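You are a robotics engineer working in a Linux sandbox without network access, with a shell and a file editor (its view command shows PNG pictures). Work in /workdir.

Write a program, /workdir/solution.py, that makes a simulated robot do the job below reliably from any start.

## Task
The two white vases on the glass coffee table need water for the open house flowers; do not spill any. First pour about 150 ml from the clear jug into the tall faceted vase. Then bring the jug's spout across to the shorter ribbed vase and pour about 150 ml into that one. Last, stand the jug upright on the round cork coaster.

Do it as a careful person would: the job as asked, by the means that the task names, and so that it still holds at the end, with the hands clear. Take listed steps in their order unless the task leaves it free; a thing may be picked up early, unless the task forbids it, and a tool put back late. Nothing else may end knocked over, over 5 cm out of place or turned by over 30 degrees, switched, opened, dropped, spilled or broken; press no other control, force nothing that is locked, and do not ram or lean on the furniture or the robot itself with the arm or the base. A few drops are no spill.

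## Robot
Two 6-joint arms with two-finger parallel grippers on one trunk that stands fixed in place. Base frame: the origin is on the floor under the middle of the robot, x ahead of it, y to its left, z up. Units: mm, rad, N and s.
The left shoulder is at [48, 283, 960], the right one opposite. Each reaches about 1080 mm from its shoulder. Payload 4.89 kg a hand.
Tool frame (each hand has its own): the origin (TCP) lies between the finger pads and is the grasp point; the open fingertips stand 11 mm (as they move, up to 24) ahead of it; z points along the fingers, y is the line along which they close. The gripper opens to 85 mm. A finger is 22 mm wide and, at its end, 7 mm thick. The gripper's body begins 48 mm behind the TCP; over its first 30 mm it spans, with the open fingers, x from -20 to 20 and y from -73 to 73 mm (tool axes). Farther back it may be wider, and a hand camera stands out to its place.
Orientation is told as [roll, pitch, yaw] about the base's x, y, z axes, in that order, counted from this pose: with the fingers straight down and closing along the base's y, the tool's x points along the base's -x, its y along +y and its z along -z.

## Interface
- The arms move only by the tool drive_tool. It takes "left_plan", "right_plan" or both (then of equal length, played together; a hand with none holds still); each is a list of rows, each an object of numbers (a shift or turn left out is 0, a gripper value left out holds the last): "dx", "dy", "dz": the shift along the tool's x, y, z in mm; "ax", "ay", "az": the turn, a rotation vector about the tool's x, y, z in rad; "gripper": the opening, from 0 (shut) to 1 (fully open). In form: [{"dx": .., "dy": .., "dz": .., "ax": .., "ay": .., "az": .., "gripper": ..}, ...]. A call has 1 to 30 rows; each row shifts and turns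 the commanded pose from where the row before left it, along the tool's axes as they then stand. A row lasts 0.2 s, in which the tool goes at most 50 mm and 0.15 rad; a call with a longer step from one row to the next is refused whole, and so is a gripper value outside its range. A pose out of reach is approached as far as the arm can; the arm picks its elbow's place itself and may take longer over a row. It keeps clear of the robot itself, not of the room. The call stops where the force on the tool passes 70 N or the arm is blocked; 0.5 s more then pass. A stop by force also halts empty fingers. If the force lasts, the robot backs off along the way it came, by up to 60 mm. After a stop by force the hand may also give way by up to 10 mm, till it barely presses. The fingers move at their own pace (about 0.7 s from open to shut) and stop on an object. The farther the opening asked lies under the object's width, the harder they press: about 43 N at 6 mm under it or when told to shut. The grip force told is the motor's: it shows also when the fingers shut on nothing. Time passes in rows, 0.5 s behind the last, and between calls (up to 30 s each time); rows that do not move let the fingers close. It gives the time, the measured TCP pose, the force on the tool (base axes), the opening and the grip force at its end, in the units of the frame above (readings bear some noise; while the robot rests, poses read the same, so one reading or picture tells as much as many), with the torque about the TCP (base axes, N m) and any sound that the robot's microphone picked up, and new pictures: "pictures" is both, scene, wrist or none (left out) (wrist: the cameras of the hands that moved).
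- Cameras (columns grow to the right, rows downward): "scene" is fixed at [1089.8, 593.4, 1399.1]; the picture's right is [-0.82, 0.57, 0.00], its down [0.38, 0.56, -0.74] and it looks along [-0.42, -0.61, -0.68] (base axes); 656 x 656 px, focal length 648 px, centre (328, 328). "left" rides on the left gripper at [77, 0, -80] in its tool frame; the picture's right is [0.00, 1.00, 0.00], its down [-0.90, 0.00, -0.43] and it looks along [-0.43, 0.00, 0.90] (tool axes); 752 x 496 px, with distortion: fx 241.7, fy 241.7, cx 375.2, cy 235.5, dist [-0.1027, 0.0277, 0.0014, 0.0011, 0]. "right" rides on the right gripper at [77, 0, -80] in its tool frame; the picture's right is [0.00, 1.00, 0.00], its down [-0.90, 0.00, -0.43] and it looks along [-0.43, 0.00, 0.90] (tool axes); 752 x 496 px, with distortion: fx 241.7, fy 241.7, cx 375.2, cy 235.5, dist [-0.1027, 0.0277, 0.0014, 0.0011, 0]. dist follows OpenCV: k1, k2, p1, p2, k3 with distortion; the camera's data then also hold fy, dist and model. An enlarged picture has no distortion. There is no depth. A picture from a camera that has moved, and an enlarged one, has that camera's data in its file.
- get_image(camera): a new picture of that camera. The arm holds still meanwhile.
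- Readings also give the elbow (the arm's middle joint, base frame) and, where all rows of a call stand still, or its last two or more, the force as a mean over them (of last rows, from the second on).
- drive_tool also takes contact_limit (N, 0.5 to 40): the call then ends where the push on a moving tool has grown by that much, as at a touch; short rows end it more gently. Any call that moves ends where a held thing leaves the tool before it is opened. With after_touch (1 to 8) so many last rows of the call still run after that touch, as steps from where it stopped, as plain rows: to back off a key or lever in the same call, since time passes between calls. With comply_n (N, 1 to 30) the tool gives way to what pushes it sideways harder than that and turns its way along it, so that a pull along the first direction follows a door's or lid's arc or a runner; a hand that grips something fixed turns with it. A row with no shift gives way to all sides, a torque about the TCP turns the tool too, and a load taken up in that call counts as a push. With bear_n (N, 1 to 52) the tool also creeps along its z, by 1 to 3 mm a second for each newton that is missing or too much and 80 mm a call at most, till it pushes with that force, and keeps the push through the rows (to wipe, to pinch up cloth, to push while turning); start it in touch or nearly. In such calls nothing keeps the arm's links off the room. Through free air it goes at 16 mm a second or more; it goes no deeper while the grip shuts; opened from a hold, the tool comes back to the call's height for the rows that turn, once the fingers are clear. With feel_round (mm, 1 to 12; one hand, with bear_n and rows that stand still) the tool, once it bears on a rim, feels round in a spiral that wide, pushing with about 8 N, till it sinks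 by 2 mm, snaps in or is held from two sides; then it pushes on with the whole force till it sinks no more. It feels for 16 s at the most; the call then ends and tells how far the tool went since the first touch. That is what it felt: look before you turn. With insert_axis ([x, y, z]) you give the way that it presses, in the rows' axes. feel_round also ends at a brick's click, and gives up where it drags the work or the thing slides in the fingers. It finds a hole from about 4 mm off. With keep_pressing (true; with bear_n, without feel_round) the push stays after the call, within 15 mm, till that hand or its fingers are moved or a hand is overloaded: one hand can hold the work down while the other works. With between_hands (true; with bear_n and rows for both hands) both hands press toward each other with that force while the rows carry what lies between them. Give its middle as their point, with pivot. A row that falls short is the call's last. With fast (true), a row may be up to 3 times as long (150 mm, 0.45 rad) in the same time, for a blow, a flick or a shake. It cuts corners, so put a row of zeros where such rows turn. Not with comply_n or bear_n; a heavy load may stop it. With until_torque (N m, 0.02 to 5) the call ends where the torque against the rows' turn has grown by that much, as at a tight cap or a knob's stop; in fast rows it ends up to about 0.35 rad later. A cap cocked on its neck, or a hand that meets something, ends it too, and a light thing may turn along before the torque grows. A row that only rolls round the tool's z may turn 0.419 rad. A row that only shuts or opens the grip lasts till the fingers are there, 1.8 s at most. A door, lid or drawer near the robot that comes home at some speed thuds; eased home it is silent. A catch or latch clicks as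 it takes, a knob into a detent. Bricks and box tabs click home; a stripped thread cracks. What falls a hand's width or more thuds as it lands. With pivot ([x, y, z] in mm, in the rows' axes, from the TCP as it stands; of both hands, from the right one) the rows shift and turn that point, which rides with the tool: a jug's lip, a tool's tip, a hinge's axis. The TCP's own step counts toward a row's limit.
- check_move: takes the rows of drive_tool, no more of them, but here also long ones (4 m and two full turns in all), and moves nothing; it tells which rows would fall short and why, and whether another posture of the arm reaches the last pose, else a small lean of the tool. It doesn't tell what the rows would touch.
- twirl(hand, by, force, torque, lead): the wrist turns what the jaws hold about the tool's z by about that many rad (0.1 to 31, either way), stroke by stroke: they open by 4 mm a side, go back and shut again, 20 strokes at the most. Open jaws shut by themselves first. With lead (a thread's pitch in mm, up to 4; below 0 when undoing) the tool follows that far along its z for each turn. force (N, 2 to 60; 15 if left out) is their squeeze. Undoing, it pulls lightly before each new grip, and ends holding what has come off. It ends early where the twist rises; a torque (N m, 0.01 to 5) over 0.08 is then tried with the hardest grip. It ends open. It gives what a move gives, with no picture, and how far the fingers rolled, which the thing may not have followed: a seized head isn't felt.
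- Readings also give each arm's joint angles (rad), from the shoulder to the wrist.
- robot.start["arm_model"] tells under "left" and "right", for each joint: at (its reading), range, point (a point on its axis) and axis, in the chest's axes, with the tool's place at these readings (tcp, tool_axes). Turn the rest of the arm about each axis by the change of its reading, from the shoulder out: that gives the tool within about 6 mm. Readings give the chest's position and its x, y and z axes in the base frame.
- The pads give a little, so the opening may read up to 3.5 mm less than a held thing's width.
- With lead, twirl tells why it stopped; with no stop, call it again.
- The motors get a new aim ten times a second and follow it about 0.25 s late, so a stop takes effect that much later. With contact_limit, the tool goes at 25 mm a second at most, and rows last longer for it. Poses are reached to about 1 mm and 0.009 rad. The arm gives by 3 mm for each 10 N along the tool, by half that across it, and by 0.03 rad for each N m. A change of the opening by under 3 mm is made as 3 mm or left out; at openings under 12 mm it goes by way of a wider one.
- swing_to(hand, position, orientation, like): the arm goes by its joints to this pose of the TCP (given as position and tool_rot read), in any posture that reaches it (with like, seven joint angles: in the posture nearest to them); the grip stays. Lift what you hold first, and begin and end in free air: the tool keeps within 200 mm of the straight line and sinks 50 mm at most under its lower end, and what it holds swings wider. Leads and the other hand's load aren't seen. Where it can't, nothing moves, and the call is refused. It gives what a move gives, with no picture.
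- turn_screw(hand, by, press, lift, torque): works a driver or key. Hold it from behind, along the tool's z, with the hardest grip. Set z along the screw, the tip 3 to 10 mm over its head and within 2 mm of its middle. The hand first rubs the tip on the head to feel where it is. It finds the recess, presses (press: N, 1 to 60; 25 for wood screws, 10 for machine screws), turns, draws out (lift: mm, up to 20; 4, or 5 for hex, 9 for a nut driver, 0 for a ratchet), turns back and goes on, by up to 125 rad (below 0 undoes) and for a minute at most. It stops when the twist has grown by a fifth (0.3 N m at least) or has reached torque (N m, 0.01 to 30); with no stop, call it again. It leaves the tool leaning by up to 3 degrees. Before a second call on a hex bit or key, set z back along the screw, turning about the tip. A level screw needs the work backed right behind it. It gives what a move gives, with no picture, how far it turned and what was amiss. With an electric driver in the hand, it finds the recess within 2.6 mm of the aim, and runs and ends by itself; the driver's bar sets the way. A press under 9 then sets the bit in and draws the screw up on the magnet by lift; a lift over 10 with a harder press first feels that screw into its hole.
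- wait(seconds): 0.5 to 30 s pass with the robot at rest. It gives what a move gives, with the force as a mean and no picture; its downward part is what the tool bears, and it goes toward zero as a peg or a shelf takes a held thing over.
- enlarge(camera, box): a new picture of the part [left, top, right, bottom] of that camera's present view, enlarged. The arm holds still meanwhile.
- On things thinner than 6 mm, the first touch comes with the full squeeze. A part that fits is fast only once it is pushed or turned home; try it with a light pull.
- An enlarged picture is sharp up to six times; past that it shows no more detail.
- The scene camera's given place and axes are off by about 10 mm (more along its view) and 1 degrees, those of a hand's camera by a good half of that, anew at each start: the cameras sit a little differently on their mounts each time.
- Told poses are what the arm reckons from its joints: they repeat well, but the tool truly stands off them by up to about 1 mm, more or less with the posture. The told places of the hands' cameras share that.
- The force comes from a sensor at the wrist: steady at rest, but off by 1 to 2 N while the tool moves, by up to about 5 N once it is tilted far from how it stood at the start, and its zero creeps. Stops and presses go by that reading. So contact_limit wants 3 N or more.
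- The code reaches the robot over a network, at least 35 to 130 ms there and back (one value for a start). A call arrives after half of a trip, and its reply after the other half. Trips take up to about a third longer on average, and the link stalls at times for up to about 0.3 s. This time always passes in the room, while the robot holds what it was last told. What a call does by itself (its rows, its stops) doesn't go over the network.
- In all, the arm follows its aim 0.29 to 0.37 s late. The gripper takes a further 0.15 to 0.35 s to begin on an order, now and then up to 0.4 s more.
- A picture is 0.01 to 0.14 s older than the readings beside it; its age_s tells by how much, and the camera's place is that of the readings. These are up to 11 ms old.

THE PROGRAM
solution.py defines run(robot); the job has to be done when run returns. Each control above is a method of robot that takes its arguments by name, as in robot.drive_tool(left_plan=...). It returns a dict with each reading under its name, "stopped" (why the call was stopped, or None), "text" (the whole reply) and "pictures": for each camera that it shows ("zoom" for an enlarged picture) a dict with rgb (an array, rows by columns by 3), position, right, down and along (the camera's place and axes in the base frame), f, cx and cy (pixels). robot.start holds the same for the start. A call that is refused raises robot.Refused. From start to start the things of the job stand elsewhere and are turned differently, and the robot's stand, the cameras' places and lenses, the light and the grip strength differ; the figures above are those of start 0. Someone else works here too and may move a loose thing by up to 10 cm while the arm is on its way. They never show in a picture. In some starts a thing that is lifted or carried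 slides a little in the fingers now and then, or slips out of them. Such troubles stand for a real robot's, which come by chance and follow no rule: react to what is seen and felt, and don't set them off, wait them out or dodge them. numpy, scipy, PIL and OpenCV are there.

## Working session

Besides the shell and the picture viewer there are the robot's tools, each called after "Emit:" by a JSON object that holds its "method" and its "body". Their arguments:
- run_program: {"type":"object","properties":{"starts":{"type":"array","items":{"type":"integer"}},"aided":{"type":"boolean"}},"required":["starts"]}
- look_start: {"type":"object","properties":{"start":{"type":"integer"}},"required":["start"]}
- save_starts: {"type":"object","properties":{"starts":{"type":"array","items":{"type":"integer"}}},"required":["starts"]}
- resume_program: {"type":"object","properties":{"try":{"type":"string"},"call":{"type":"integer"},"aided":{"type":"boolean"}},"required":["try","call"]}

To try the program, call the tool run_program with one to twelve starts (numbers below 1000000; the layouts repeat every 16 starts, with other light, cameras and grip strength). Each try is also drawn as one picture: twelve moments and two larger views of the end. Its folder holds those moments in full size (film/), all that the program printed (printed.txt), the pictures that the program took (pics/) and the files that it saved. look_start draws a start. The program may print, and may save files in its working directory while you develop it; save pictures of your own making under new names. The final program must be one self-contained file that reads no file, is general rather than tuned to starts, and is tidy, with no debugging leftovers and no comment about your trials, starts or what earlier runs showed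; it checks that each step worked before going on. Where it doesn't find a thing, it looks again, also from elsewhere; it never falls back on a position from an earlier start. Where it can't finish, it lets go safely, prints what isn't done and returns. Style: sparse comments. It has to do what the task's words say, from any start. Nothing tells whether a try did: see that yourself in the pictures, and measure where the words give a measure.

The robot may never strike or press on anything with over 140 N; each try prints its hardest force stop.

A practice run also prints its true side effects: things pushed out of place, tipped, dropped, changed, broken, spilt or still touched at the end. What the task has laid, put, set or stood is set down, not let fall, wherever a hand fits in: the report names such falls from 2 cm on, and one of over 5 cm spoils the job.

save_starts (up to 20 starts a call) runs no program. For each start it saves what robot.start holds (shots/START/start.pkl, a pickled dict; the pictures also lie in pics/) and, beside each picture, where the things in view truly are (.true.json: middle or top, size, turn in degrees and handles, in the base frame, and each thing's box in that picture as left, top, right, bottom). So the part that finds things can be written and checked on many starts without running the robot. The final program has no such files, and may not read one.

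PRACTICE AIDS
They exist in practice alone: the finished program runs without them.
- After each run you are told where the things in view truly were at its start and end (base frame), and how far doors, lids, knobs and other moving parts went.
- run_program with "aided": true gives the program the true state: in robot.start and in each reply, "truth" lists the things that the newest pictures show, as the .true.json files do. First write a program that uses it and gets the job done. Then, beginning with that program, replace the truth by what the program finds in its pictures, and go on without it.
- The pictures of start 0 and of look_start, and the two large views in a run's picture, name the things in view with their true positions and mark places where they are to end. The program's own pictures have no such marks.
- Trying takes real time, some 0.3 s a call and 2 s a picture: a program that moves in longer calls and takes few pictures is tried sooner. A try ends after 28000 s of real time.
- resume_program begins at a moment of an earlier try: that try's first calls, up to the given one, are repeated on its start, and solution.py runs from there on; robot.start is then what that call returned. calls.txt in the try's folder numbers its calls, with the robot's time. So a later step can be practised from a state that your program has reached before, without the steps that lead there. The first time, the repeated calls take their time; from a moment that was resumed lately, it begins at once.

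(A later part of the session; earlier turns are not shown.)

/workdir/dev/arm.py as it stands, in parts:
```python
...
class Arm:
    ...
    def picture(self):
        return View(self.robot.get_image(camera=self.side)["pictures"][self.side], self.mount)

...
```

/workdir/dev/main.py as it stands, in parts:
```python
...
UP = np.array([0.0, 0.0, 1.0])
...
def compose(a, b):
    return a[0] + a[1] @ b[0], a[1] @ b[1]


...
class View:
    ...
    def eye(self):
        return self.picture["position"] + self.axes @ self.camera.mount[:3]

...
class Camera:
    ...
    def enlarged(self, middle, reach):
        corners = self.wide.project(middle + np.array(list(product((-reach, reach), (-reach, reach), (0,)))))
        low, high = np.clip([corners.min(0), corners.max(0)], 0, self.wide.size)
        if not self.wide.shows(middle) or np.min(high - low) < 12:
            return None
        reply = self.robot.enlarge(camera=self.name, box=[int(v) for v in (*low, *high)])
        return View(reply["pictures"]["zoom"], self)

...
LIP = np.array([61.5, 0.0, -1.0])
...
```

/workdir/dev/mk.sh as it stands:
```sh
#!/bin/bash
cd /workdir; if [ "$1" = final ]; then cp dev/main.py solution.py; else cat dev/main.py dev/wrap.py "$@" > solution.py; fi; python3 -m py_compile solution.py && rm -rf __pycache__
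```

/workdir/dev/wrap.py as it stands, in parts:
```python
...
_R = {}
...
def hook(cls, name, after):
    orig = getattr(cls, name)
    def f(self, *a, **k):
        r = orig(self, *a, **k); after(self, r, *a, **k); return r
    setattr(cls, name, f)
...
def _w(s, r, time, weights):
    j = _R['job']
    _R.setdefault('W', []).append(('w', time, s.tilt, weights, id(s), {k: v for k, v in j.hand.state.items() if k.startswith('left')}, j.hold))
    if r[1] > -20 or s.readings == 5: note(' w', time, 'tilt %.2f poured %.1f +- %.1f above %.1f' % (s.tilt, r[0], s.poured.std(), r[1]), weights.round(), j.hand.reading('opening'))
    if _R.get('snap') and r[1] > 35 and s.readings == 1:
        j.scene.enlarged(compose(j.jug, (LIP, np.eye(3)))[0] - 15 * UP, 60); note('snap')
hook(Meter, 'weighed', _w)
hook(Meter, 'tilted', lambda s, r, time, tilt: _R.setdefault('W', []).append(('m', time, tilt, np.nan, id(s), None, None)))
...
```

Emit:
{"method": "run_program", "body": {"starts": [83,84,80], "aided": true}}

```text
start 83: the program ran to its end; ended at 490 s after 365 calls; force stops 0; side effects: none; picture: runs/023_start83/film.png
truly, at the start (base frame, mm): water jug middle [601.0, 449.0, 565.0], turned 102.0 degrees; tall faceted vase middle [924.0, 157.0, 603.0], turned 6.0 degrees; ribbed vase middle [773.0, 76.0, 561.0], turned -90.0 degrees; coaster top [555.0, 28.0, 466.0], turned 17.0 degrees
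truly, at the end (base frame, mm): water jug middle [542.0, 10.0, 571.0], turned -125.0 degrees; tall faceted vase middle [924.0, 157.0, 603.0], turned 6.0 degrees; ribbed vase middle [773.0, 76.0, 561.0], turned -90.0 degrees
truly, parts that move: boxwood sprigs turns from -10 (shut) to 10 (open) degrees: 0 at the start, 0 to 0.3 on the way, 0.3 at the end
Poured about 151 ml into the tall faceted vase.
Poured about 154 ml into the ribbed vase.
The jug stands on the coaster.

start 84: the program ran to its end; ended at 499 s after 355 calls; force stops 0; side effects: none; picture: runs/023_start84/film.png
truly, at the start (base frame, mm): water jug middle [706.0, 233.0, 565.0], turned 6.0 degrees; tall faceted vase middle [1017.0, 13.0, 603.0], turned -90.0 degrees; ribbed vase middle [922.0, -98.0, 561.0], turned -90.0 degrees; coaster top [708.0, -285.0, 466.0], turned -177.0 degrees
truly, at the end (base frame, mm): water jug middle [694.0, -303.0, 571.0], turned -124.0 degrees; tall faceted vase middle [1017.0, 13.0, 603.0], turned -90.0 degrees; ribbed vase middle [922.0, -98.0, 561.0], turned -90.0 degrees
truly, parts that move: boxwood sprigs turns from -10 (shut) to 10 (open) degrees: 0 at the start, 0 to 0.3 on the way, 0.3 at the end
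Poured about 152 ml into the tall faceted vase.
Poured about 147 ml into the ribbed vase.
The jug stands on the coaster.

start 80: the program ran to its end; ended at 60 s after 50 calls; force stops 0; side effects: none; picture: runs/023_start80/film.png
truly, at the start (base frame, mm): water jug middle [696.0, 327.0, 565.0], turned 97.0 degrees; tall faceted vase middle [1017.0, 91.0, 603.0], turned -90.0 degrees; ribbed vase middle [987.0, -44.0, 561.0], turned -91.0 degrees; coaster top [717.0, 78.0, 466.0], turned 179.0 degrees
truly, at the end (base frame, mm): water jug middle [688.0, 283.0, 565.0], turned -126.0 degrees; tall faceted vase middle [1017.0, 91.0, 603.0], turned -90.0 degrees; ribbed vase middle [987.0, -44.0, 561.0], turned -91.0 degrees; coaster top [717.0, 78.0, 466.0], turned 179.0 degrees; coaster middle [717.0, 78.0, 463.0], turned 179.0 degrees; boxwood sprigs middle [1008.0, 350.0, 648.0], turned to 0.2 degrees (shut -10.0, open 10.0)
truly, parts that move: boxwood sprigs turns from -10 (shut) to 10 (open) degrees: 0 at the start, 0 to 0.2 on the way, 0.2 at the end
~^^
  File "solution.py", line 922, in look_closely
    old = self.places[JUG]; _lc(self); M = marks() if 'truth' in _R['robot'].start else {}
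                                           ~~~~~^^
  File "solution.py", line 888, in marks
    if 'coaster' in T: out[COASTER] = (np.array(T['coaster']['top']), np.eye(3))
                                                ~~~~~~~~~~~~^^^^^^^
KeyError: 'top'
```

```bash
cd /workdir; sed -i "s/    if 'coaster' in T: out/    if 'top' in T.get('coaster', {}): out/" dev/wrap.py; for s in 83 84; do grep -E "^(CLOSE|MOVED|hold|grip|stopped|place|calib|   sight left jug 20)" runs/023_start$s/log.txt | sed 's/the force on the tool changed.*tool got//' | cut -c1-200; echo; done
```

```text
calib 0.6 {'jug': 'lrr', 'tall': 'lsl', 'ribb': 'lrl', 'coas': 'lrslr'} [ 2.06  0.17 -0.51  0.43  0.06 -0.25] [ 0.32 -1.46 -7.67  0.37 -0.1   0.07] [-1.29 -0.88  6.57 -0.08  0.15  0.16]
place jug [607.  425.4 668.5] [  0.    0.  -78.5] ERR [ 0.87  0.32 -0.53] -0.5
place tall faceted vase [922.2 159.3 740.9] [0.  0.  8.8] ERR [-1.84  2.29 -0.14] 
place ribbed vase [773.   78.8 657. ] [ 0.   0.  -8.9] ERR [0.   2.79 0.02] 
place coaster [557.2  30.6 465.3] [0.  0.  8.3] ERR [ 2.16  2.61 -0.71] 
grip 21.3 55 55.3 [ 0.3 -0.6 -0.3]
grip 30.9 0 22.0 [-0.8  0.5  0.3]
grip 48.7 35 35.5 [-0.8 -0.2 -0.5]
MOVED jug [608.1 426.  668.5] [ 0.   0.  96.1]
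grip 60.9 14 14.4 [-1.4 -2.8  5.6]
   sight left jug 20 0.92 [ 3.7   2.41 -0.05] [3.66 2.37] [-0.6 -1.2 94.2]
CLOSE [1.83 1.18 0.  ] ERR jug frame [ 0.6  0.2 -0.5] [0.  0.  2.1] -> [ 1.7 -1.8 -0.5] [0.  0.  1.1]
grip 84.1 85 74.5 [-4.5 -2.1  5.8]
hold 90.3 [-1.8 -0.7 -0.7] [0.1 0.2 0.5] open 74.5
stopped stopped in row 8 (left hand):  [627.2 359.3 586.4] [-90.4   1.  -85.2] [ 0.  -3.3  7.6]
grip 102.6 14 14.4 [-1.  -2.1  5.4]
grip 112.7 14 14.4 [-1.3 -2.8  6.1]
   sight left jug 20 0.92 [ 4.62  3.43 -0.12] [4.52 3.31] [-0.6 -1.2 93.9]
CLOSE [2.26 1.65 0.  ] ERR jug frame [-0.1  1.4 -0.5] [0.  0.  1.1] -> [ 1.4 -1.  -0.5] [0.  0.  0.5]
grip 135.9 85 73.9 [-4.6 -2.5  7.5]
hold 142.1 [-1.1 -1.5 -1.3] [0.3 1.  1.2] open 74.5
hold 156.5 [ 0.7 -2.5 -1.2] [-0.4  1.1 -2.7] open 74.9
hold 266.3 [ 2.8 -2.6 -0.9] [ 0.5  1.4 -1.5] open 75.2
stopped stopped in row 3 (left hand):  [629.7 359.2 586.6] [-89.9   1.4 -84. ] [ 0.7 -4.2  5.9]
grip 295.9 14 14.4 [-1.  -2.6  5. ]
grip 306.1 14 14.4 [-0.9 -3.1  5.2]
   sight left jug 20 0.9 [5.56 2.78 0.08] [5.63 2.86] [-0.7 -1.2 94.4]
CLOSE [2.81 1.43 0.  ] ERR jug frame [ 0.6  2.1 -0.5] [0.  0.  0.5] -> [ 1.8 -0.8 -0.5] [0.  0.  0.4]
grip 329.2 85 72.8 [ 0.8 -3.3 12.1]
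hold 335.4 [-0.3 -1.5 -2.6] [-0.2  2.  -0.7] open 73.5
hold 353.4 [ 2.2 -2.6 -0.7] [ 0.5  1.7 -1.1] open 73.5
hold 466.5 [ 2.3 -5.6 -0.4] [ 1.   1.2 -2.1] open 73.9
stopped stopped in row 5 (left hand):  [525.5 -33.7 592.1] [ -89.2    1.7 -122.4] [-2.5 -4.8  6.7]
grip 481.7 14 14.4 [-3.7 -3.6  5.3]

calib 0.75 {'jug': 'lrslr', 'tall': 'lrslr', 'ribb': 'lrslr', 'coas': 'lrsl'} [ 1.04 -0.57 -7.39 -0.08  0.04  0.47] [ 4.97  6.71 10.3  -0.18  0.34  0.02] [-11.12  -1.45  21.32  -0.33  -0.53   0.31]
place jug [682.1 233.2 669.4] [   0.     0.  -174.1] ERR [0.47 2.8  0.39] -0.1
place tall faceted vase [1015.7   16.   741.3] [ 0.   0.  -5.2] ERR [-1.32  3.02  0.34] 
place ribbed vase [921.  -94.4 657.7] [ 0.   0.  -7.5] ERR [-1.03  3.63  0.67] 
place coaster [ 708.  -280.9  464.7] [ 0.  0. -1.] ERR [ 0.02  4.08 -1.28] 
grip 24.1 55 55.0 [ 0.4 -0.8 -0.1]
grip 34.2 0 21.8 [ 1.  -0.8  0.7]
grip 43.9 35 35.2 [-0.8  0.3  0.2]
MOVED jug [681.  236.1 669.4] [  0.    0.  105.2]
grip 56.2 14 14.4 [ 0.8 -0.7  3.3]
   sight left jug 20 0.89 [ 0.61 -0.14 -1.06] [-0.09 -1.32] [ -0.8  -1.5 104.6]
CLOSE [-0.04 -0.66  0.  ] ERR jug frame [2.5 0.  0.4] [0.  0.  0.2] -> [1.9 0.2 0.4] [ 0.   0.  -0.1]
grip 80.1 85 73.9 [-1.   0.7 -1.2]
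hold 86.6 [ 1.6 -1.8 -0.5] [-0.5  1.  -1.3] open 74.9
stopped stopped in row 8 (left hand):  [709.  169.4 586.2] [-89.9   1.1 -73.5] [-1.  -0.7  2.5]
grip 99.9 14 14.1 [ 1.4 -0.2  2.6]
grip 110.7 14 14.1 [ 1.4 -0.2  3.3]
   sight left jug 20 0.9 [-0.57  1.15 -1.26] [-1.39 -0.27] [ -0.8  -1.5 105.5]
CLOSE [-0.7  -0.14  0.  ] ERR jug frame [ 0.7 -0.9  0.4] [ 0.   0.  -1.1] -> [ 0.7 -0.2  0.4] [ 0.   0.  -0.8]
grip 134.5 85 73.9 [-2.4  0.7  0.2]
hold 141.0 [ 1.5 -0.9 -0.3] [-1.   1.1 -1.5] open 74.2
hold 157.1 [-0.4  0.3 -0.8] [-1.2  1.5 -1.6] open 74.9
hold 279.4 [ 0.4 -0.1 -0.1] [-0.2  0.7 -1.6] open 75.2
stopped stopped in row 8 (left hand):  [711.  172.1 585.7] [-90.3   1.3 -73.2] [ 1.6 -1.   3.1]
grip 310.3 14 14.1 [ 1.5 -0.9  3.8]
grip 321.2 14 14.1 [ 0.4 -1.1  3.2]
   sight left jug 20 0.88 [ 2.78  3.   -1.22] [1.96 1.61] [ -0.8  -1.5 104.6]
CLOSE [0.98 0.81 0.  ] ERR jug frame [0.3 2.4 0.4] [0.  0.  0.2] -> [0.8 1.3 0.4] [ 0.   0.  -0.1]
grip 344.9 85 74.2 [0.6 1.5 4.4]
hold 351.3 [ 1.7 -1.3 -0.4] [-1.1  0.9 -1.8] open 74.9
hold 370.1 [0.3 0.4 0. ] [-0.1  0.5 -1.2] open 74.9
hold 474.8 [ 1.8 -0.3  0.4] [-1.   1.3 -1.4] open 75.2
stopped stopped in row 7 (left hand):  [ 677.9 -345.4  590.9] [ -90.6    1.7 -123.5] [ 0.7  0.9 -2.1]
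grip 490.4 14 14.4 [ 0.   1.7 -3.3]
```

```bash
cd /workdir; python3 - <<'E'
w=open('dev/wrap.py').read()
a=w.index("    if _R.get('snap')"); b=w.index("hook(Meter, 'weighed'")
w=w[:a]+"""    if r[0] > 50 and _R.get('snapped') is not s:
        _R['snapped'] = s; n = _R['snaps'] = _R.get('snaps', 0) + 1
        for c in (j.scene, j.watcher.camera):
            v = c.enlarged(compose(j.jug, (LIP, np.eye(3)))[0] - 15 * UP, 55)
            if v: cv2.imwrite(f'snap{n}_{c.name}.png', v.picture['rgb'][..., ::-1])
"""+w[b:]
open('dev/wrap.py','w').write(w)
E
dev/mk.sh; cat dev/mont.py
```

```text
import sys
from PIL import Image
out,cols,w=sys.argv[1],int(sys.argv[2]),int(sys.argv[3]); fs=sys.argv[4:]
ims=[Image.open(f).convert('RGB') for f in fs]
h=max(int(i.height*w/i.width) for i in ims)
M=Image.new('RGB',(w*cols,h*((len(ims)+cols-1)//cols)))
for k,i in enumerate(ims): M.paste(i.resize((w,int(i.height*w/i.width)),Image.LANCZOS),((k%cols)*w,(k//cols)*h))
M.save(out)
```

Emit:
{"method": "run_program", "body": {"starts": [104,105,106,107,108,109,110,111,112,113,114,115]}}

```text
start 104: the program ran to its end; ended at 332 s after 264 calls; force stops 0; side effects: none; picture: runs/024_start104/film.png
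truly, at the start (base frame, mm): water jug middle [715.0, 206.0, 565.0], turned -90.0 degrees; tall faceted vase middle [1002.0, 187.0, 603.0], turned -90.0 degrees; ribbed vase middle [907.0, 76.0, 561.0], turned -90.0 degrees; coaster top [680.0, -20.0, 466.0], turned 180.0 degrees
truly, at the end (base frame, mm): water jug middle [670.0, -41.0, 571.0], turned -126.0 degrees; tall faceted vase middle [1002.0, 187.0, 603.0], turned -90.0 degrees; ribbed vase middle [907.0, 76.0, 561.0], turned -90.0 degrees
truly, parts that move: boxwood sprigs turns from -10 (shut) to 10 (open) degrees: 0 at the start, 0 to 0.2 on the way, 0.2 at the end
Poured about 150 ml into the tall faceted vase.
Poured about 148 ml into the ribbed vase.
The jug stands on the coaster.

start 105: the program ran to its end; ended at 307 s after 251 calls; force stops 0; side effects: none; picture: runs/024_start105/film.png
truly, at the start (base frame, mm): water jug middle [730.0, 292.0, 565.0], turned -90.0 degrees; tall faceted vase middle [1017.0, 273.0, 603.0], turned -90.0 degrees; ribbed vase middle [922.0, 162.0, 561.0], turned -90.0 degrees; coaster top [695.0, -18.0, 466.0], turned 3.0 degrees
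truly, at the end (base frame, mm): water jug middle [683.0, -37.0, 571.0], turned -125.0 degrees; tall faceted vase middle [1017.0, 273.0, 603.0], turned -90.0 degrees; ribbed vase middle [922.0, 162.0, 561.0], turned -90.0 degrees
truly, parts that move: boxwood sprigs turns from -10 (shut) to 10 (open) degrees: 0 at the start, 0 to 0.2 on the way, 0.2 at the end
Poured about 155 ml into the tall faceted vase.
Poured about 148 ml into the ribbed vase.
The jug stands on the coaster.

start 106: the program ran to its end; ended at 315 s after 268 calls; force stops 0; side effects: none; picture: runs/024_start106/film.png
truly, at the start (base frame, mm): water jug middle [581.0, 206.0, 565.0], turned -90.0 degrees; tall faceted vase middle [868.0, 187.0, 603.0], turned -90.0 degrees; ribbed vase middle [773.0, 76.0, 561.0], turned -90.0 degrees; coaster top [553.0, 22.0, 466.0], turned 99.0 degrees
truly, at the end (base frame, mm): water jug middle [539.0, 5.0, 571.0], turned -135.0 degrees; tall faceted vase middle [868.0, 187.0, 603.0], turned -90.0 degrees; ribbed vase middle [773.0, 76.0, 561.0], turned -90.0 degrees
truly, parts that move: boxwood sprigs turns from -10 (shut) to 10 (open) degrees: 0 at the start, 0 to 0.2 on the way, 0.2 at the end
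Poured about 147 ml into the tall faceted vase.
Poured about 147 ml into the ribbed vase.
The jug stands on the coaster.

start 107: the program ran to its end; ended at 336 s after 275 calls; force stops 0; side effects: none; picture: runs/024_start107/film.png
truly, at the start (base frame, mm): water jug middle [730.0, 328.0, 565.0], turned -90.0 degrees; tall faceted vase middle [1017.0, 309.0, 603.0], turned -90.0 degrees; ribbed vase middle [922.0, 198.0, 561.0], turned -90.0 degrees; coaster top [706.0, 92.0, 466.0], turned -180.0 degrees
truly, at the end (base frame, mm): water jug middle [694.0, 73.0, 571.0], turned -125.0 degrees; tall faceted vase middle [1017.0, 309.0, 603.0], turned -90.0 degrees; ribbed vase middle [922.0, 198.0, 561.0], turned -90.0 degrees
truly, parts that move: boxwood sprigs turns from -10 (shut) to 10 (open) degrees: 0 at the start, 0 to 0.2 on the way, 0.2 at the end
Poured about 154 ml into the tall faceted vase.
Poured about 149 ml into the ribbed vase.
The jug stands on the coaster.

start 108: the program ran to its end; ended at 315 s after 261 calls; force stops 0; side effects: none; picture: runs/024_start108/film.png
truly, at the start (base frame, mm): water jug middle [727.0, 206.0, 565.0], turned -90.0 degrees; tall faceted vase middle [1014.0, 187.0, 603.0], turned -90.0 degrees; ribbed vase middle [919.0, 76.0, 561.0], turned -90.0 degrees; coaster top [707.0, -69.0, 466.0], turned 3.0 degrees
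truly, at the end (base frame, mm): water jug middle [696.0, -87.0, 571.0], turned -126.0 degrees; tall faceted vase middle [1014.0, 187.0, 603.0], turned -90.0 degrees; ribbed vase middle [919.0, 76.0, 561.0], turned -90.0 degrees
truly, parts that move: boxwood sprigs turns from -10 (shut) to 10 (open) degrees: 0 at the start, 0 to 0.2 on the way, 0.2 at the end
Poured about 148 ml into the tall faceted vase.
Poured about 148 ml into the ribbed vase.
The jug stands on the coaster.

start 109: the program ran to its end; ended at 322 s after 260 calls; force stops 0; side effects: none; picture: runs/024_start109/film.png
truly, at the start (base frame, mm): water jug middle [752.0, 391.0, 565.0], turned -106.0 degrees; tall faceted vase middle [1017.0, 138.0, 603.0], turned -90.0 degrees; ribbed vase middle [922.0, 27.0, 561.0], turned -90.0 degrees; coaster top [709.0, -57.0, 466.0], turned 3.0 degrees
truly, at the end (base frame, mm): water jug middle [696.0, -75.0, 571.0], turned -125.0 degrees; tall faceted vase middle [1017.0, 138.0, 603.0], turned -90.0 degrees; ribbed vase middle [922.0, 27.0, 561.0], turned -90.0 degrees
truly, parts that move: boxwood sprigs turns from -10 (shut) to 10 (open) degrees: 0 at the start, 0 to 0.2 on the way, 0.2 at the end
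Poured about 145 ml into the tall faceted vase.
Poured about 150 ml into the ribbed vase.
The jug stands on the coaster.

start 110: the program ran to its end; ended at 345 s after 277 calls; force stops 0; side effects: none; picture: runs/024_start110/film.png
truly, at the start (base frame, mm): water jug middle [734.0, 156.0, 565.0], turned -90.0 degrees; tall faceted vase middle [1021.0, 137.0, 603.0], turned -90.0 degrees; ribbed vase middle [926.0, 26.0, 561.0], turned -90.0 degrees; coaster top [703.0, -7.0, 466.0], turned -108.0 degrees
truly, at the end (base frame, mm): water jug middle [692.0, -25.0, 571.0], turned -125.0 degrees; tall faceted vase middle [1021.0, 137.0, 603.0], turned -90.0 degrees; ribbed vase middle [926.0, 26.0, 561.0], turned -90.0 degrees
truly, parts that move: boxwood sprigs turns from -10 (shut) to 10 (open) degrees: 0 at the start, 0 to 0.2 on the way, 0.2 at the end
Poured about 159 ml into the tall faceted vase.
Poured about 159 ml into the ribbed vase.
The jug stands on the coaster.

start 111: the program ran to its end; ended at 293 s after 248 calls; force stops 0; side effects: none; picture: runs/024_start111/film.png
truly, at the start (base frame, mm): water jug middle [639.0, 256.0, 565.0], turned -90.0 degrees; tall faceted vase middle [937.0, 264.0, 603.0], turned 176.0 degrees; ribbed vase middle [831.0, 126.0, 561.0], turned -90.0 degrees; coaster top [609.0, 60.0, 466.0], turned -90.0 degrees
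truly, at the end (base frame, mm): water jug middle [596.0, 40.0, 571.0], turned -124.0 degrees; tall faceted vase middle [937.0, 264.0, 603.0], turned 176.0 degrees; ribbed vase middle [831.0, 126.0, 561.0], turned -90.0 degrees
truly, parts that move: boxwood sprigs turns from -10 (shut) to 10 (open) degrees: 0 at the start, 0 to 0.2 on the way, 0.2 at the end
Poured about 147 ml into the tall faceted vase.
Poured about 149 ml into the ribbed vase.
The jug stands on the coaster.

start 112: the program ran to its end; ended at 339 s after 274 calls; force stops 0; side effects: none; picture: runs/024_start112/film.png
truly, at the start (base frame, mm): water jug middle [696.0, 327.0, 565.0], turned 97.0 degrees; tall faceted vase middle [1017.0, 91.0, 603.0], turned -90.0 degrees; ribbed vase middle [987.0, -44.0, 561.0], turned -91.0 degrees; coaster top [717.0, 78.0, 466.0], turned 179.0 degrees
truly, at the end (base frame, mm): water jug middle [704.0, 59.0, 571.0], turned -125.0 degrees; tall faceted vase middle [1017.0, 91.0, 603.0], turned -90.0 degrees; ribbed vase middle [987.0, -44.0, 561.0], turned -91.0 degrees; coaster top [718.0, 79.0, 466.0], turned 179.0 degrees; coaster middle [718.0, 79.0, 463.0], turned 179.0 degrees
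truly, parts that move: boxwood sprigs turns from -10 (shut) to 10 (open) degrees: 0 at the start, 0 to 0.2 on the way, 0.2 at the end
Poured about 149 ml into the tall faceted vase.
Poured about 150 ml into the ribbed vase.
The jug stands on the coaster.

start 113: the program ran to its end; ended at 317 s after 269 calls; force stops 0; side effects: none; picture: runs/024_start113/film.png
truly, at the start (base frame, mm): water jug middle [756.0, 206.0, 565.0], turned -90.0 degrees; tall faceted vase middle [1043.0, 187.0, 603.0], turned -90.0 degrees; ribbed vase middle [948.0, 76.0, 561.0], turned -90.0 degrees; coaster top [726.0, 10.0, 466.0], turned -90.0 degrees
truly, at the end (base frame, mm): water jug middle [714.0, -9.0, 571.0], turned -124.0 degrees; tall faceted vase middle [1043.0, 187.0, 603.0], turned -90.0 degrees; ribbed vase middle [948.0, 76.0, 561.0], turned -90.0 degrees
truly, parts that move: boxwood sprigs turns from -10 (shut) to 10 (open) degrees: 0 at the start, 0 to 0.2 on the way, 0.2 at the end
Poured about 153 ml into the tall faceted vase.
Poured about 149 ml into the ribbed vase.
The jug stands on the coaster.

start 114: the program ran to its end; ended at 324 s after 260 calls; force stops 0; side effects: none; picture: runs/024_start114/film.png
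truly, at the start (base frame, mm): water jug middle [780.0, 324.0, 565.0], turned -90.0 degrees; tall faceted vase middle [1067.0, 305.0, 603.0], turned -90.0 degrees; ribbed vase middle [972.0, 194.0, 561.0], turned -90.0 degrees; coaster top [750.0, 85.0, 466.0], turned 5.0 degrees
truly, at the end (base frame, mm): water jug middle [738.0, 65.0, 571.0], turned -125.0 degrees; tall faceted vase middle [1067.0, 305.0, 603.0], turned -90.0 degrees; ribbed vase middle [972.0, 194.0, 561.0], turned -90.0 degrees
truly, parts that move: boxwood sprigs turns from -10 (shut) to 10 (open) degrees: 0 at the start, 0 to 0.2 on the way, 0.2 at the end
Poured about 161 ml into the tall faceted vase.
Poured about 147 ml into the ribbed vase.
The jug stands on the coaster.

start 115: the program ran to its end; ended at 121 s after 76 calls; force stops 0; side effects: jug is still touched; picture: runs/024_start115/film.png
truly, at the start (base frame, mm): water jug middle [601.0, 449.0, 565.0], turned 102.0 degrees; tall faceted vase middle [924.0, 157.0, 603.0], turned 6.0 degrees; ribbed vase middle [773.0, 76.0, 561.0], turned -90.0 degrees; coaster top [555.0, 28.0, 466.0], turned 17.0 degrees
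truly, at the end (base frame, mm): water jug middle [603.0, 380.0, 885.0], turned -144.0 degrees; tall faceted vase middle [924.0, 157.0, 603.0], turned 6.0 degrees; ribbed vase middle [773.0, 76.0, 561.0], turned -90.0 degrees; coaster top [555.0, 28.0, 466.0], turned 17.0 degrees; boxwood sprigs middle [859.0, 446.0, 648.0], turned to 0.2 degrees (shut -10.0, open 10.0)
truly, parts that move: boxwood sprigs turns from -10 (shut) to 10 (open) degrees: 0 at the start, 0 to 0.2 on the way, 0.2 at the end
Stopped: the left arm did not get to its pose (out of reach). Not done: pour into the tall faceted vase; pour into the ribbed vase; stand the jug on the coaster.
Could not let go and get clear: the left arm did not get to its pose (out of reach).
```

```bash
cd /workdir; grep -v "^ w" runs/024_start115/log.txt | sed 's/the force on the tool changed.*tool got//' | cut -c1-200 | tail -32; tail -22 runs/024_start115/calls.txt | paste - - -; grep -E "^MOVED" runs/024*/log.txt
```

```text
place tall faceted vase [923.2 157.1 741.3] [ 0.  0. -6.]
place ribbed vase [772.6  76.8 657.3] [0.  0.  1.8]
place coaster [555.6  29.4 465.4] [ 0.   0.  -5.9]
grip 22.3 55 55.3 [ 0.3  0.2 -0.4]
   sight right jug 20 0.84 [-0.04  6.91 -4.6 ] [0.95 0.14] [ -0.1   1.  -78.4]
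   sight scene jug 20 0.82 [-11.83  12.26 -17.02] [ 7.4  -1.72] [ -0.9   0.2 -78.8]
grip 32.6 0 22.0 [0.5 0.9 0. ]
grip 52.2 35 35.3 [-1.1  0.1 -0.6]
   sight right jug 20 0.88 [ 2.97  2.92 -2.41] [ 3.48 -0.63] [ 0.3 -0.3 95.4]
   sight scene jug 20 0.78 [ 2.46  4.31 -6.58] [ 9.87 -1.11] [ -0.2  -0.4 -86.1]
MOVED jug [609.7 425.2 669.4] [ 0.   0.  95.4]
grip 63.8 14 14.3 [-0.1  0.1 -3.6]
   sight right jug 20 0.86 [-0.47  3.13 -2.1 ] [-0.03  0.03] [ 0.3 -0.2 95.5]
   sight scene jug 20 NONE
   sight left jug 20 0.94 [-1.38 -0.02 -1.19] [-2.29 -1.14] [-0.6 -1.1 94.2]
CLOSE [-1.14 -0.57  0.  ]
   sight right jug 20 0.88 [ 0.5   4.75 -2.75] [1.08 0.71] [ 0.3 -0.3 95.4]
   sight scene jug 20 NONE
   sight right jug 20 0.87 [ 0.71  3.55 -2.02] [1.13 0.58] [ 0.3 -0.2 95.6]
   sight scene jug 20 NONE
grip 87.9 85 72.1 [-1.1 -0.8 -4.3]
   sight right jug 25 0.81 [  3.81 -19.62  10.84] [ 1.38 -2.52] [-0.2  4.3 94. ]
   sight scene jug 25 0.79 [-19.69  17.43 -24.09] [ 9.04 -3.61] [ 0.3  2.  93.3]
hold 94.2 [ 2.  -1.6 -4.2] [ 0.4  1.  -1.2] open 72.4
heading 40.0
   sight right tall f 20 0.78 [ -6.13 -12.36  13.11] [-0.17  2.29] [ 2.1  3.  -6. ]
   sight scene tall f 20 0.96 [-3.4   1.78 -4.79] [-0.08 -0.25] [-0.4 -0.3 -6. ]
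   sight right ribbed 20 NONE
   sight scene ribbed 20 0.78 [11.03 -3.16 11.83] [ 1.04 -0.41] [-0.8 -4.7  1.5]
   sight right jug 25 0.68 [  1.75 -11.38  11.68] [4.69 4.71] [  1.3   2.9 159.3]
   sight scene jug 25 0.78 [-2.98  1.26  3.27] [-7.65  2.26] [-1.7  0.2 39.3]
hold 108.8 [ 0.7  1.8 -1.6] [ 0.1  2.7 58. ] open 72.4
55 80.1 s enlarge	56 82.3 s drive_tool	57 87.9 s drive_tool
58 89.0 s wait	59 93.1 s drive_tool	60 94.2 s wait
61 94.3 s enlarge	62 94.5 s enlarge	63 99.6 s drive_tool
64 106.1 s drive_tool	65 106.2 s enlarge	66 106.3 s enlarge
67 106.5 s enlarge	68 106.6 s enlarge	69 108.8 s drive_tool
70 108.8 s enlarge	71 109.0 s enlarge	72 111.2 s drive_tool
73 115.1 s drive_tool	74 118.3 s drive_tool	75 119.4 s drive_tool
76 120.5 s drive_tool		
runs/024_start104/log.txt:MOVED coaster [675.2 -11.2 464.3] [0.  0.  0.2]
runs/024_start112/log.txt:MOVED jug [699.9 307.8 669.1] [ 0.   0.  56.7]
runs/024_start115/log.txt:MOVED jug [609.7 425.2 669.4] [ 0.   0.  95.4]
```

View /workdir/runs/024_start115/film.png

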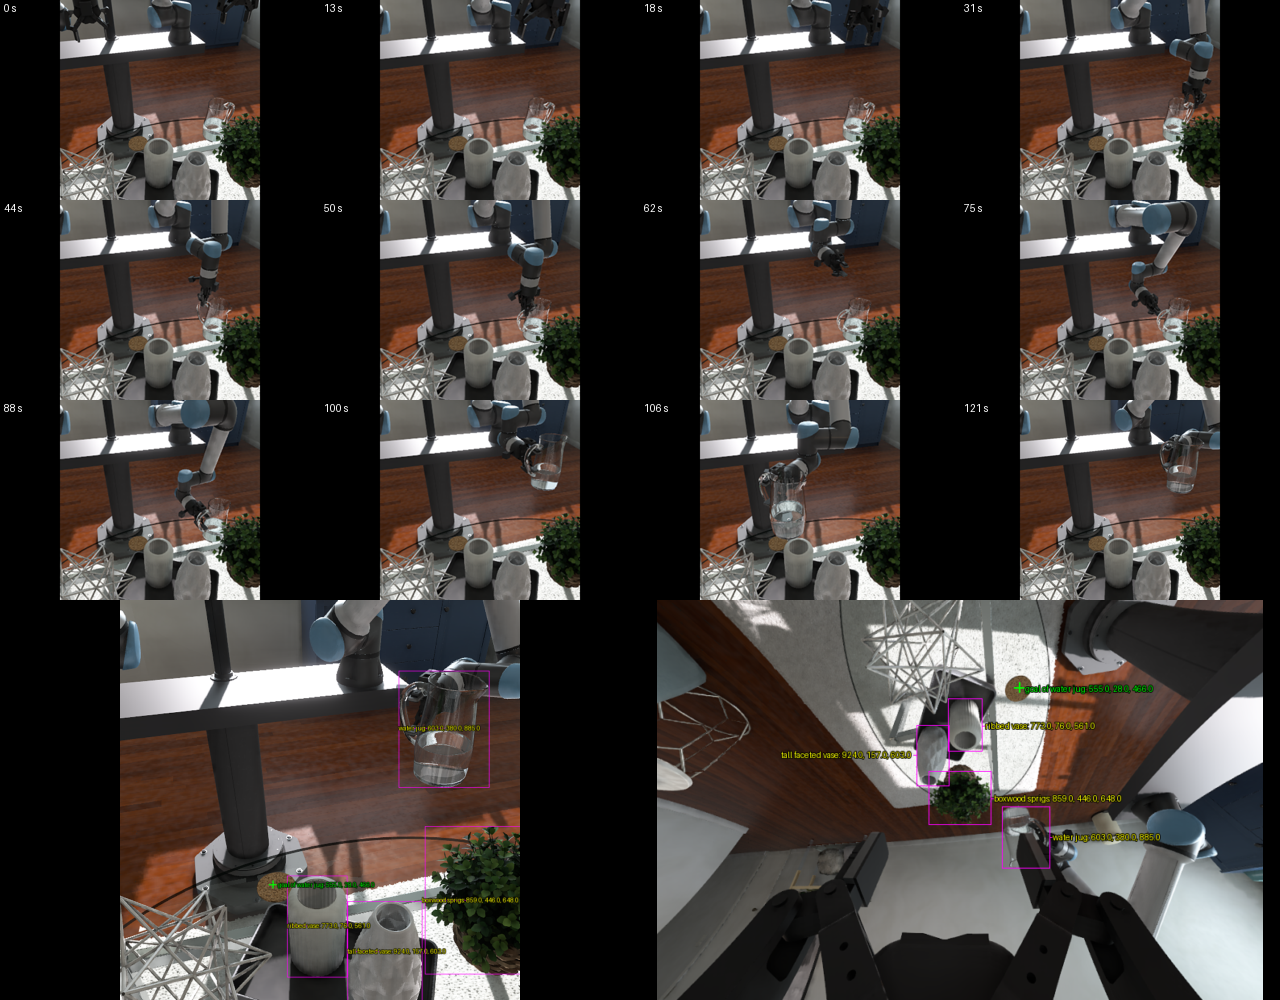

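```bash
cd /workdir; ls runs/024_start115/pics/*.png | tail -24 | xargs -n1 basename | paste - - - - - -; cat dev/t_jug.py; grep -h "sight .* jug" runs/02[1-4]*/log.txt | wc -l; cat runs/024_start115/pics/$(ls runs/024_start115/pics | grep zoom.json | tail -1)
```

```text
029_zoom.png	030_zoom.png	031_zoom.png	032_scene.png	035_zoom.png	036_zoom.png
050_zoom.png	051_zoom.png	055_zoom.png	056_zoom.png	057_left.png	058_zoom.png
061_zoom.png	062_zoom.png	064_zoom.png	066_zoom.png	074_zoom.png	075_zoom.png
080_zoom.png	081_zoom.png	082_zoom.png	083_zoom.png	085_zoom.png	086_zoom.png
import sys,pickle,time as T; sys.path.insert(0,'dev')
src=open('dev/main.py').read()
for a in sys.argv[2:]:
    x,y=a.split('=>'); assert x in src,x; src=src.replace(x,y)
exec(src)
from PIL import Image
np.set_printoptions(precision=2,suppress=True,linewidth=200)
S=pickle.load(open('dev/set.pkl','rb')); out=[]; rng=np.random.default_rng(0); t0=T.time()
for f,k,mount,p,h,c in S:
    pic={k:(np.array(v,float) if isinstance(v,list) else v) for k,v in c.items()}; pic['rgb']=np.array(Image.open(f).convert('RGB'))
    cam=Camera.__new__(Camera); cam.mount=mount; v=View(pic,cam); cam.enlarged=lambda *a:v
    s=cam.sight(JUG,(p+np.r_[rng.uniform(-8,8,2),0],about_z(h+rng.uniform(.5,5.8))),20)
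    if s is None: out.append((k,0,np.nan,np.nan)); continue
    q=s.standing(p[2]); out.append((k,s.quality,np.linalg.norm(q[0]-p),np.degrees(heading_of(q[1]@about_z(-h)))))
o=np.array(out); pickle.dump(o,open(f'/tmp/jug_{sys.argv[1]}.pkl','wb')); ok=o[:,1]>0; bad=ok&((o[:,2]>5)|(abs(o[:,3])>4))
g=ok&~bad
print(sys.argv[1],'none',(~ok).sum(),'bad',bad.sum(),'good: q',np.percentile(o[g,1],[2,10,50]),'pos',np.percentile(o[g,2],[50,90]),'head',np.percentile(abs(o[g,3]),[50,90]),round((T.time()-t0)/len(S),2))
for i in np.where(bad)[0]: print('   ',S[i][0],o[i])
print('   none:',' '.join(S[i][0][14:-9].replace('/pics/',':')+'lrs'[S[i][1]] for i in np.where(~ok)[0]))
520
{"position": [1297.3, -73.1, 1268.9], "right": [0.2931, 0.9561, 0.0], "down": [0.5597, -0.1716, -0.8107], "along": [-0.7751, 0.2376, -0.5854], "f": 1923.8, "cx": 418.5, "cy": 339.3, "age_s": 0.102}
```

```bash
cd /workdir; P=runs/024_start115/pics; python3 dev/mont.py /tmp/m.png 4 320 $(ls $P/*zoom.png | tail -20)
```

```text
(no output)
```

View /tmp/m.png

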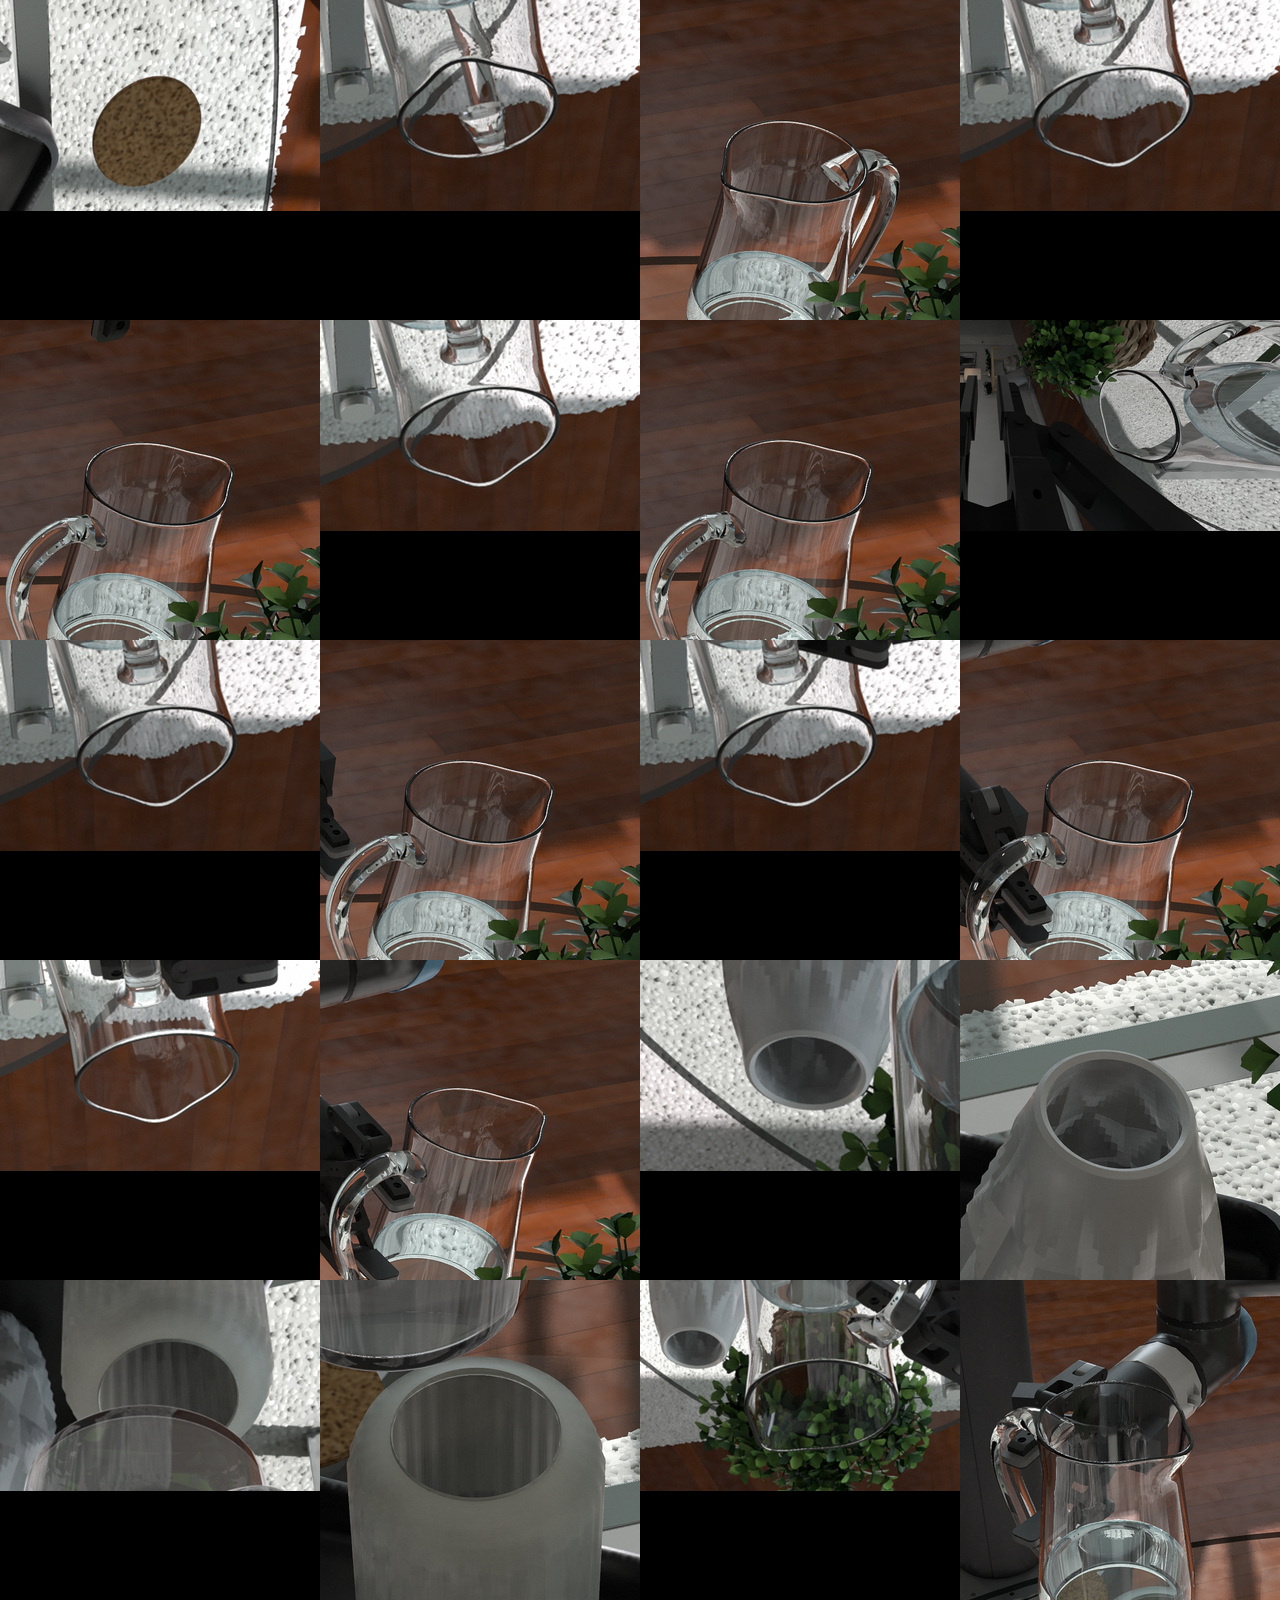

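```bash
cd /workdir; grep -v "^ w" runs/024_start104/log.txt | sed 's/the force on the tool changed.*tool got//' | cut -c1-200 | tail -22; cat dev/mkset.py; python3 dev/mont.py /tmp/m.png 6 220 $(ls runs/024*/snap*_scene.png);  python3 dev/mont.py /tmp/m2.png 6 220 $(ls runs/024*/snap*_right.png)
```

```text
   sight scene tall f 20 0.99 [-0.74  3.67 -3.2 ] [-0.2  -0.06] [-0.2  0.   3.6]
   sight right jug 25 0.97 [-2.33 -1.28 -2.2 ] [-2.66 -3.03] [ 0.4 -0.6 39.7]
   sight scene jug 25 0.83 [ 3.23 -5.52  5.48] [-0.51 -0.65] [-0.7  0.4 38.7]
hold 197.6 [-0.6 -1.9  1. ] [ 0.9  0.5 -1.8] open 73.4
   sight right ribbed 20 0.95 [-1.5  -2.26  2.58] [-0.57 -0.28] [-2.2  1.2  2.4]
   sight scene ribbed 20 0.86 [ 2.7  -9.11 10.72] [-0.45 -0.11] [-2.9 -2.   2.5]
   sight right ribbed 20 0.67 [-0.17  0.22 -0.23] [-0.26  0.04] [-1.3  1.2  2.5]
   sight scene ribbed 20 NONE
   sight right coaste 20 1.0 [-0.86  1.78 -4.67] [-0.64 -0.24] [ 2.1  0.  -0.4]
   sight scene coaste 20 1.0 [-0.02 -0.01 -0.28] [ 0.12 -0.16] [ 1.1  1.3 -0.4]
   sight right jug 25 0.93 [ 1.1   0.51 -1.08] [ 1.19 -0.38] [-0.2  0.1 54.3]
   sight scene jug 25 0.85 [ 0.06  6.35 -4.19] [3.54 2.54] [ 0.5  1.7 55.4]
hold 307.1 [ 2.7 -1.4 -1.5] [ 1.   1.3 -1.8] open 74.2
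   sight right coaste 20 0.74 [-0.34 -1.89  9.92] [-0.82  2.45] [10.   0.1 -0.3]
   sight scene coaste 20 0.61 [-0.57  0.6  -0.95] [-0.09  0.09] [ 1.8  1.8 -0.4]
stopped stopped in row 5 (left hand):  [652.  -84.9 591.9] [ -89.3    1.8 -123.4] [-1.5 -3.   4.2]
grip 322.6 14 13.7 [-1.8 -3.6  3.8]
   sight right jug 20 0.95 [ 3.07 -2.55  3.45] [ 2.87 -0.45] [ 0.1 -0.7 53.9]
   sight scene jug 20 0.88 [3.38 0.74 1.57] [2.34 1.85] [ 0.8  0.3 54.1]
   sight right coaste 20 NONE
   sight scene coaste 20 0.68 [-11.64  13.64 -12.46] [-5.35  6.93] [-0.   1.7  0.2]
MOVED coaster [675.2 -11.2 464.3] [0.  0.  0.2]
import sys,glob,json,re,pickle; sys.path.insert(0,'dev')
from main import *
from PIL import Image
S=[]
for d in sorted(glob.glob('runs/01[2578]_*')):
    log=open(d+'/log.txt',errors='ignore').read()
    num=lambda s:np.array([float(v) for v in re.findall(r'-?\d+\.?\d*',s)])
    m=re.search(r'^calib .*?\} (.*)$',log,re.M); mounts=num(m[1]).reshape(3,6)/[1,1,1,57,57,57]
    first=num(re.search(r'^place jug (.*?) ERR',log,re.M)[1]); pre=log[:log.index('\nhold')]
    mv=re.findall(r'^MOVED jug (.*)$',pre,re.M); last=num(mv[-1]) if mv else first
    calls=[l.split() for l in open(d+'/calls.txt') if l[0].isdigit()]
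    tz=[float(c[1]) for c in calls if c[3]=='enlarge']; files=sorted(glob.glob(d+'/pics/*zoom.png'))
    tg=float(re.search(r'^grip (\S+) 85',log,re.M)[1]); tt=re.search(r'^grip (\S+) 0 2',log,re.M); tt=float(tt[1]) if tt else 1e9
    for t,f in zip(tz,files):
        if t>tg: break
        c=json.load(open(f[:-3]+'json')); p=first if t<tt else last
        pic={k:(np.array(v,float) if isinstance(v,list) else v) for k,v in c.items()}
        pos=pic['position']; k=2 if np.linalg.norm(pos-json.load(open(d+'/pics/000_scene.json'))['position'])<1 else int(pos[1]<0)
        class C: mount=mounts[k]
        pic['rgb']=np.array(Image.open(f).convert('RGB')); v=View(pic,C)
        if np.linalg.norm(v.project(p[:3])/v.size-.5)<.17: S.append((f,k,mounts[k],p[:3],np.radians(p[5]),c))
print(len(S),np.bincount([s[1] for s in S])); pickle.dump(S,open('dev/set.pkl','wb'))
```

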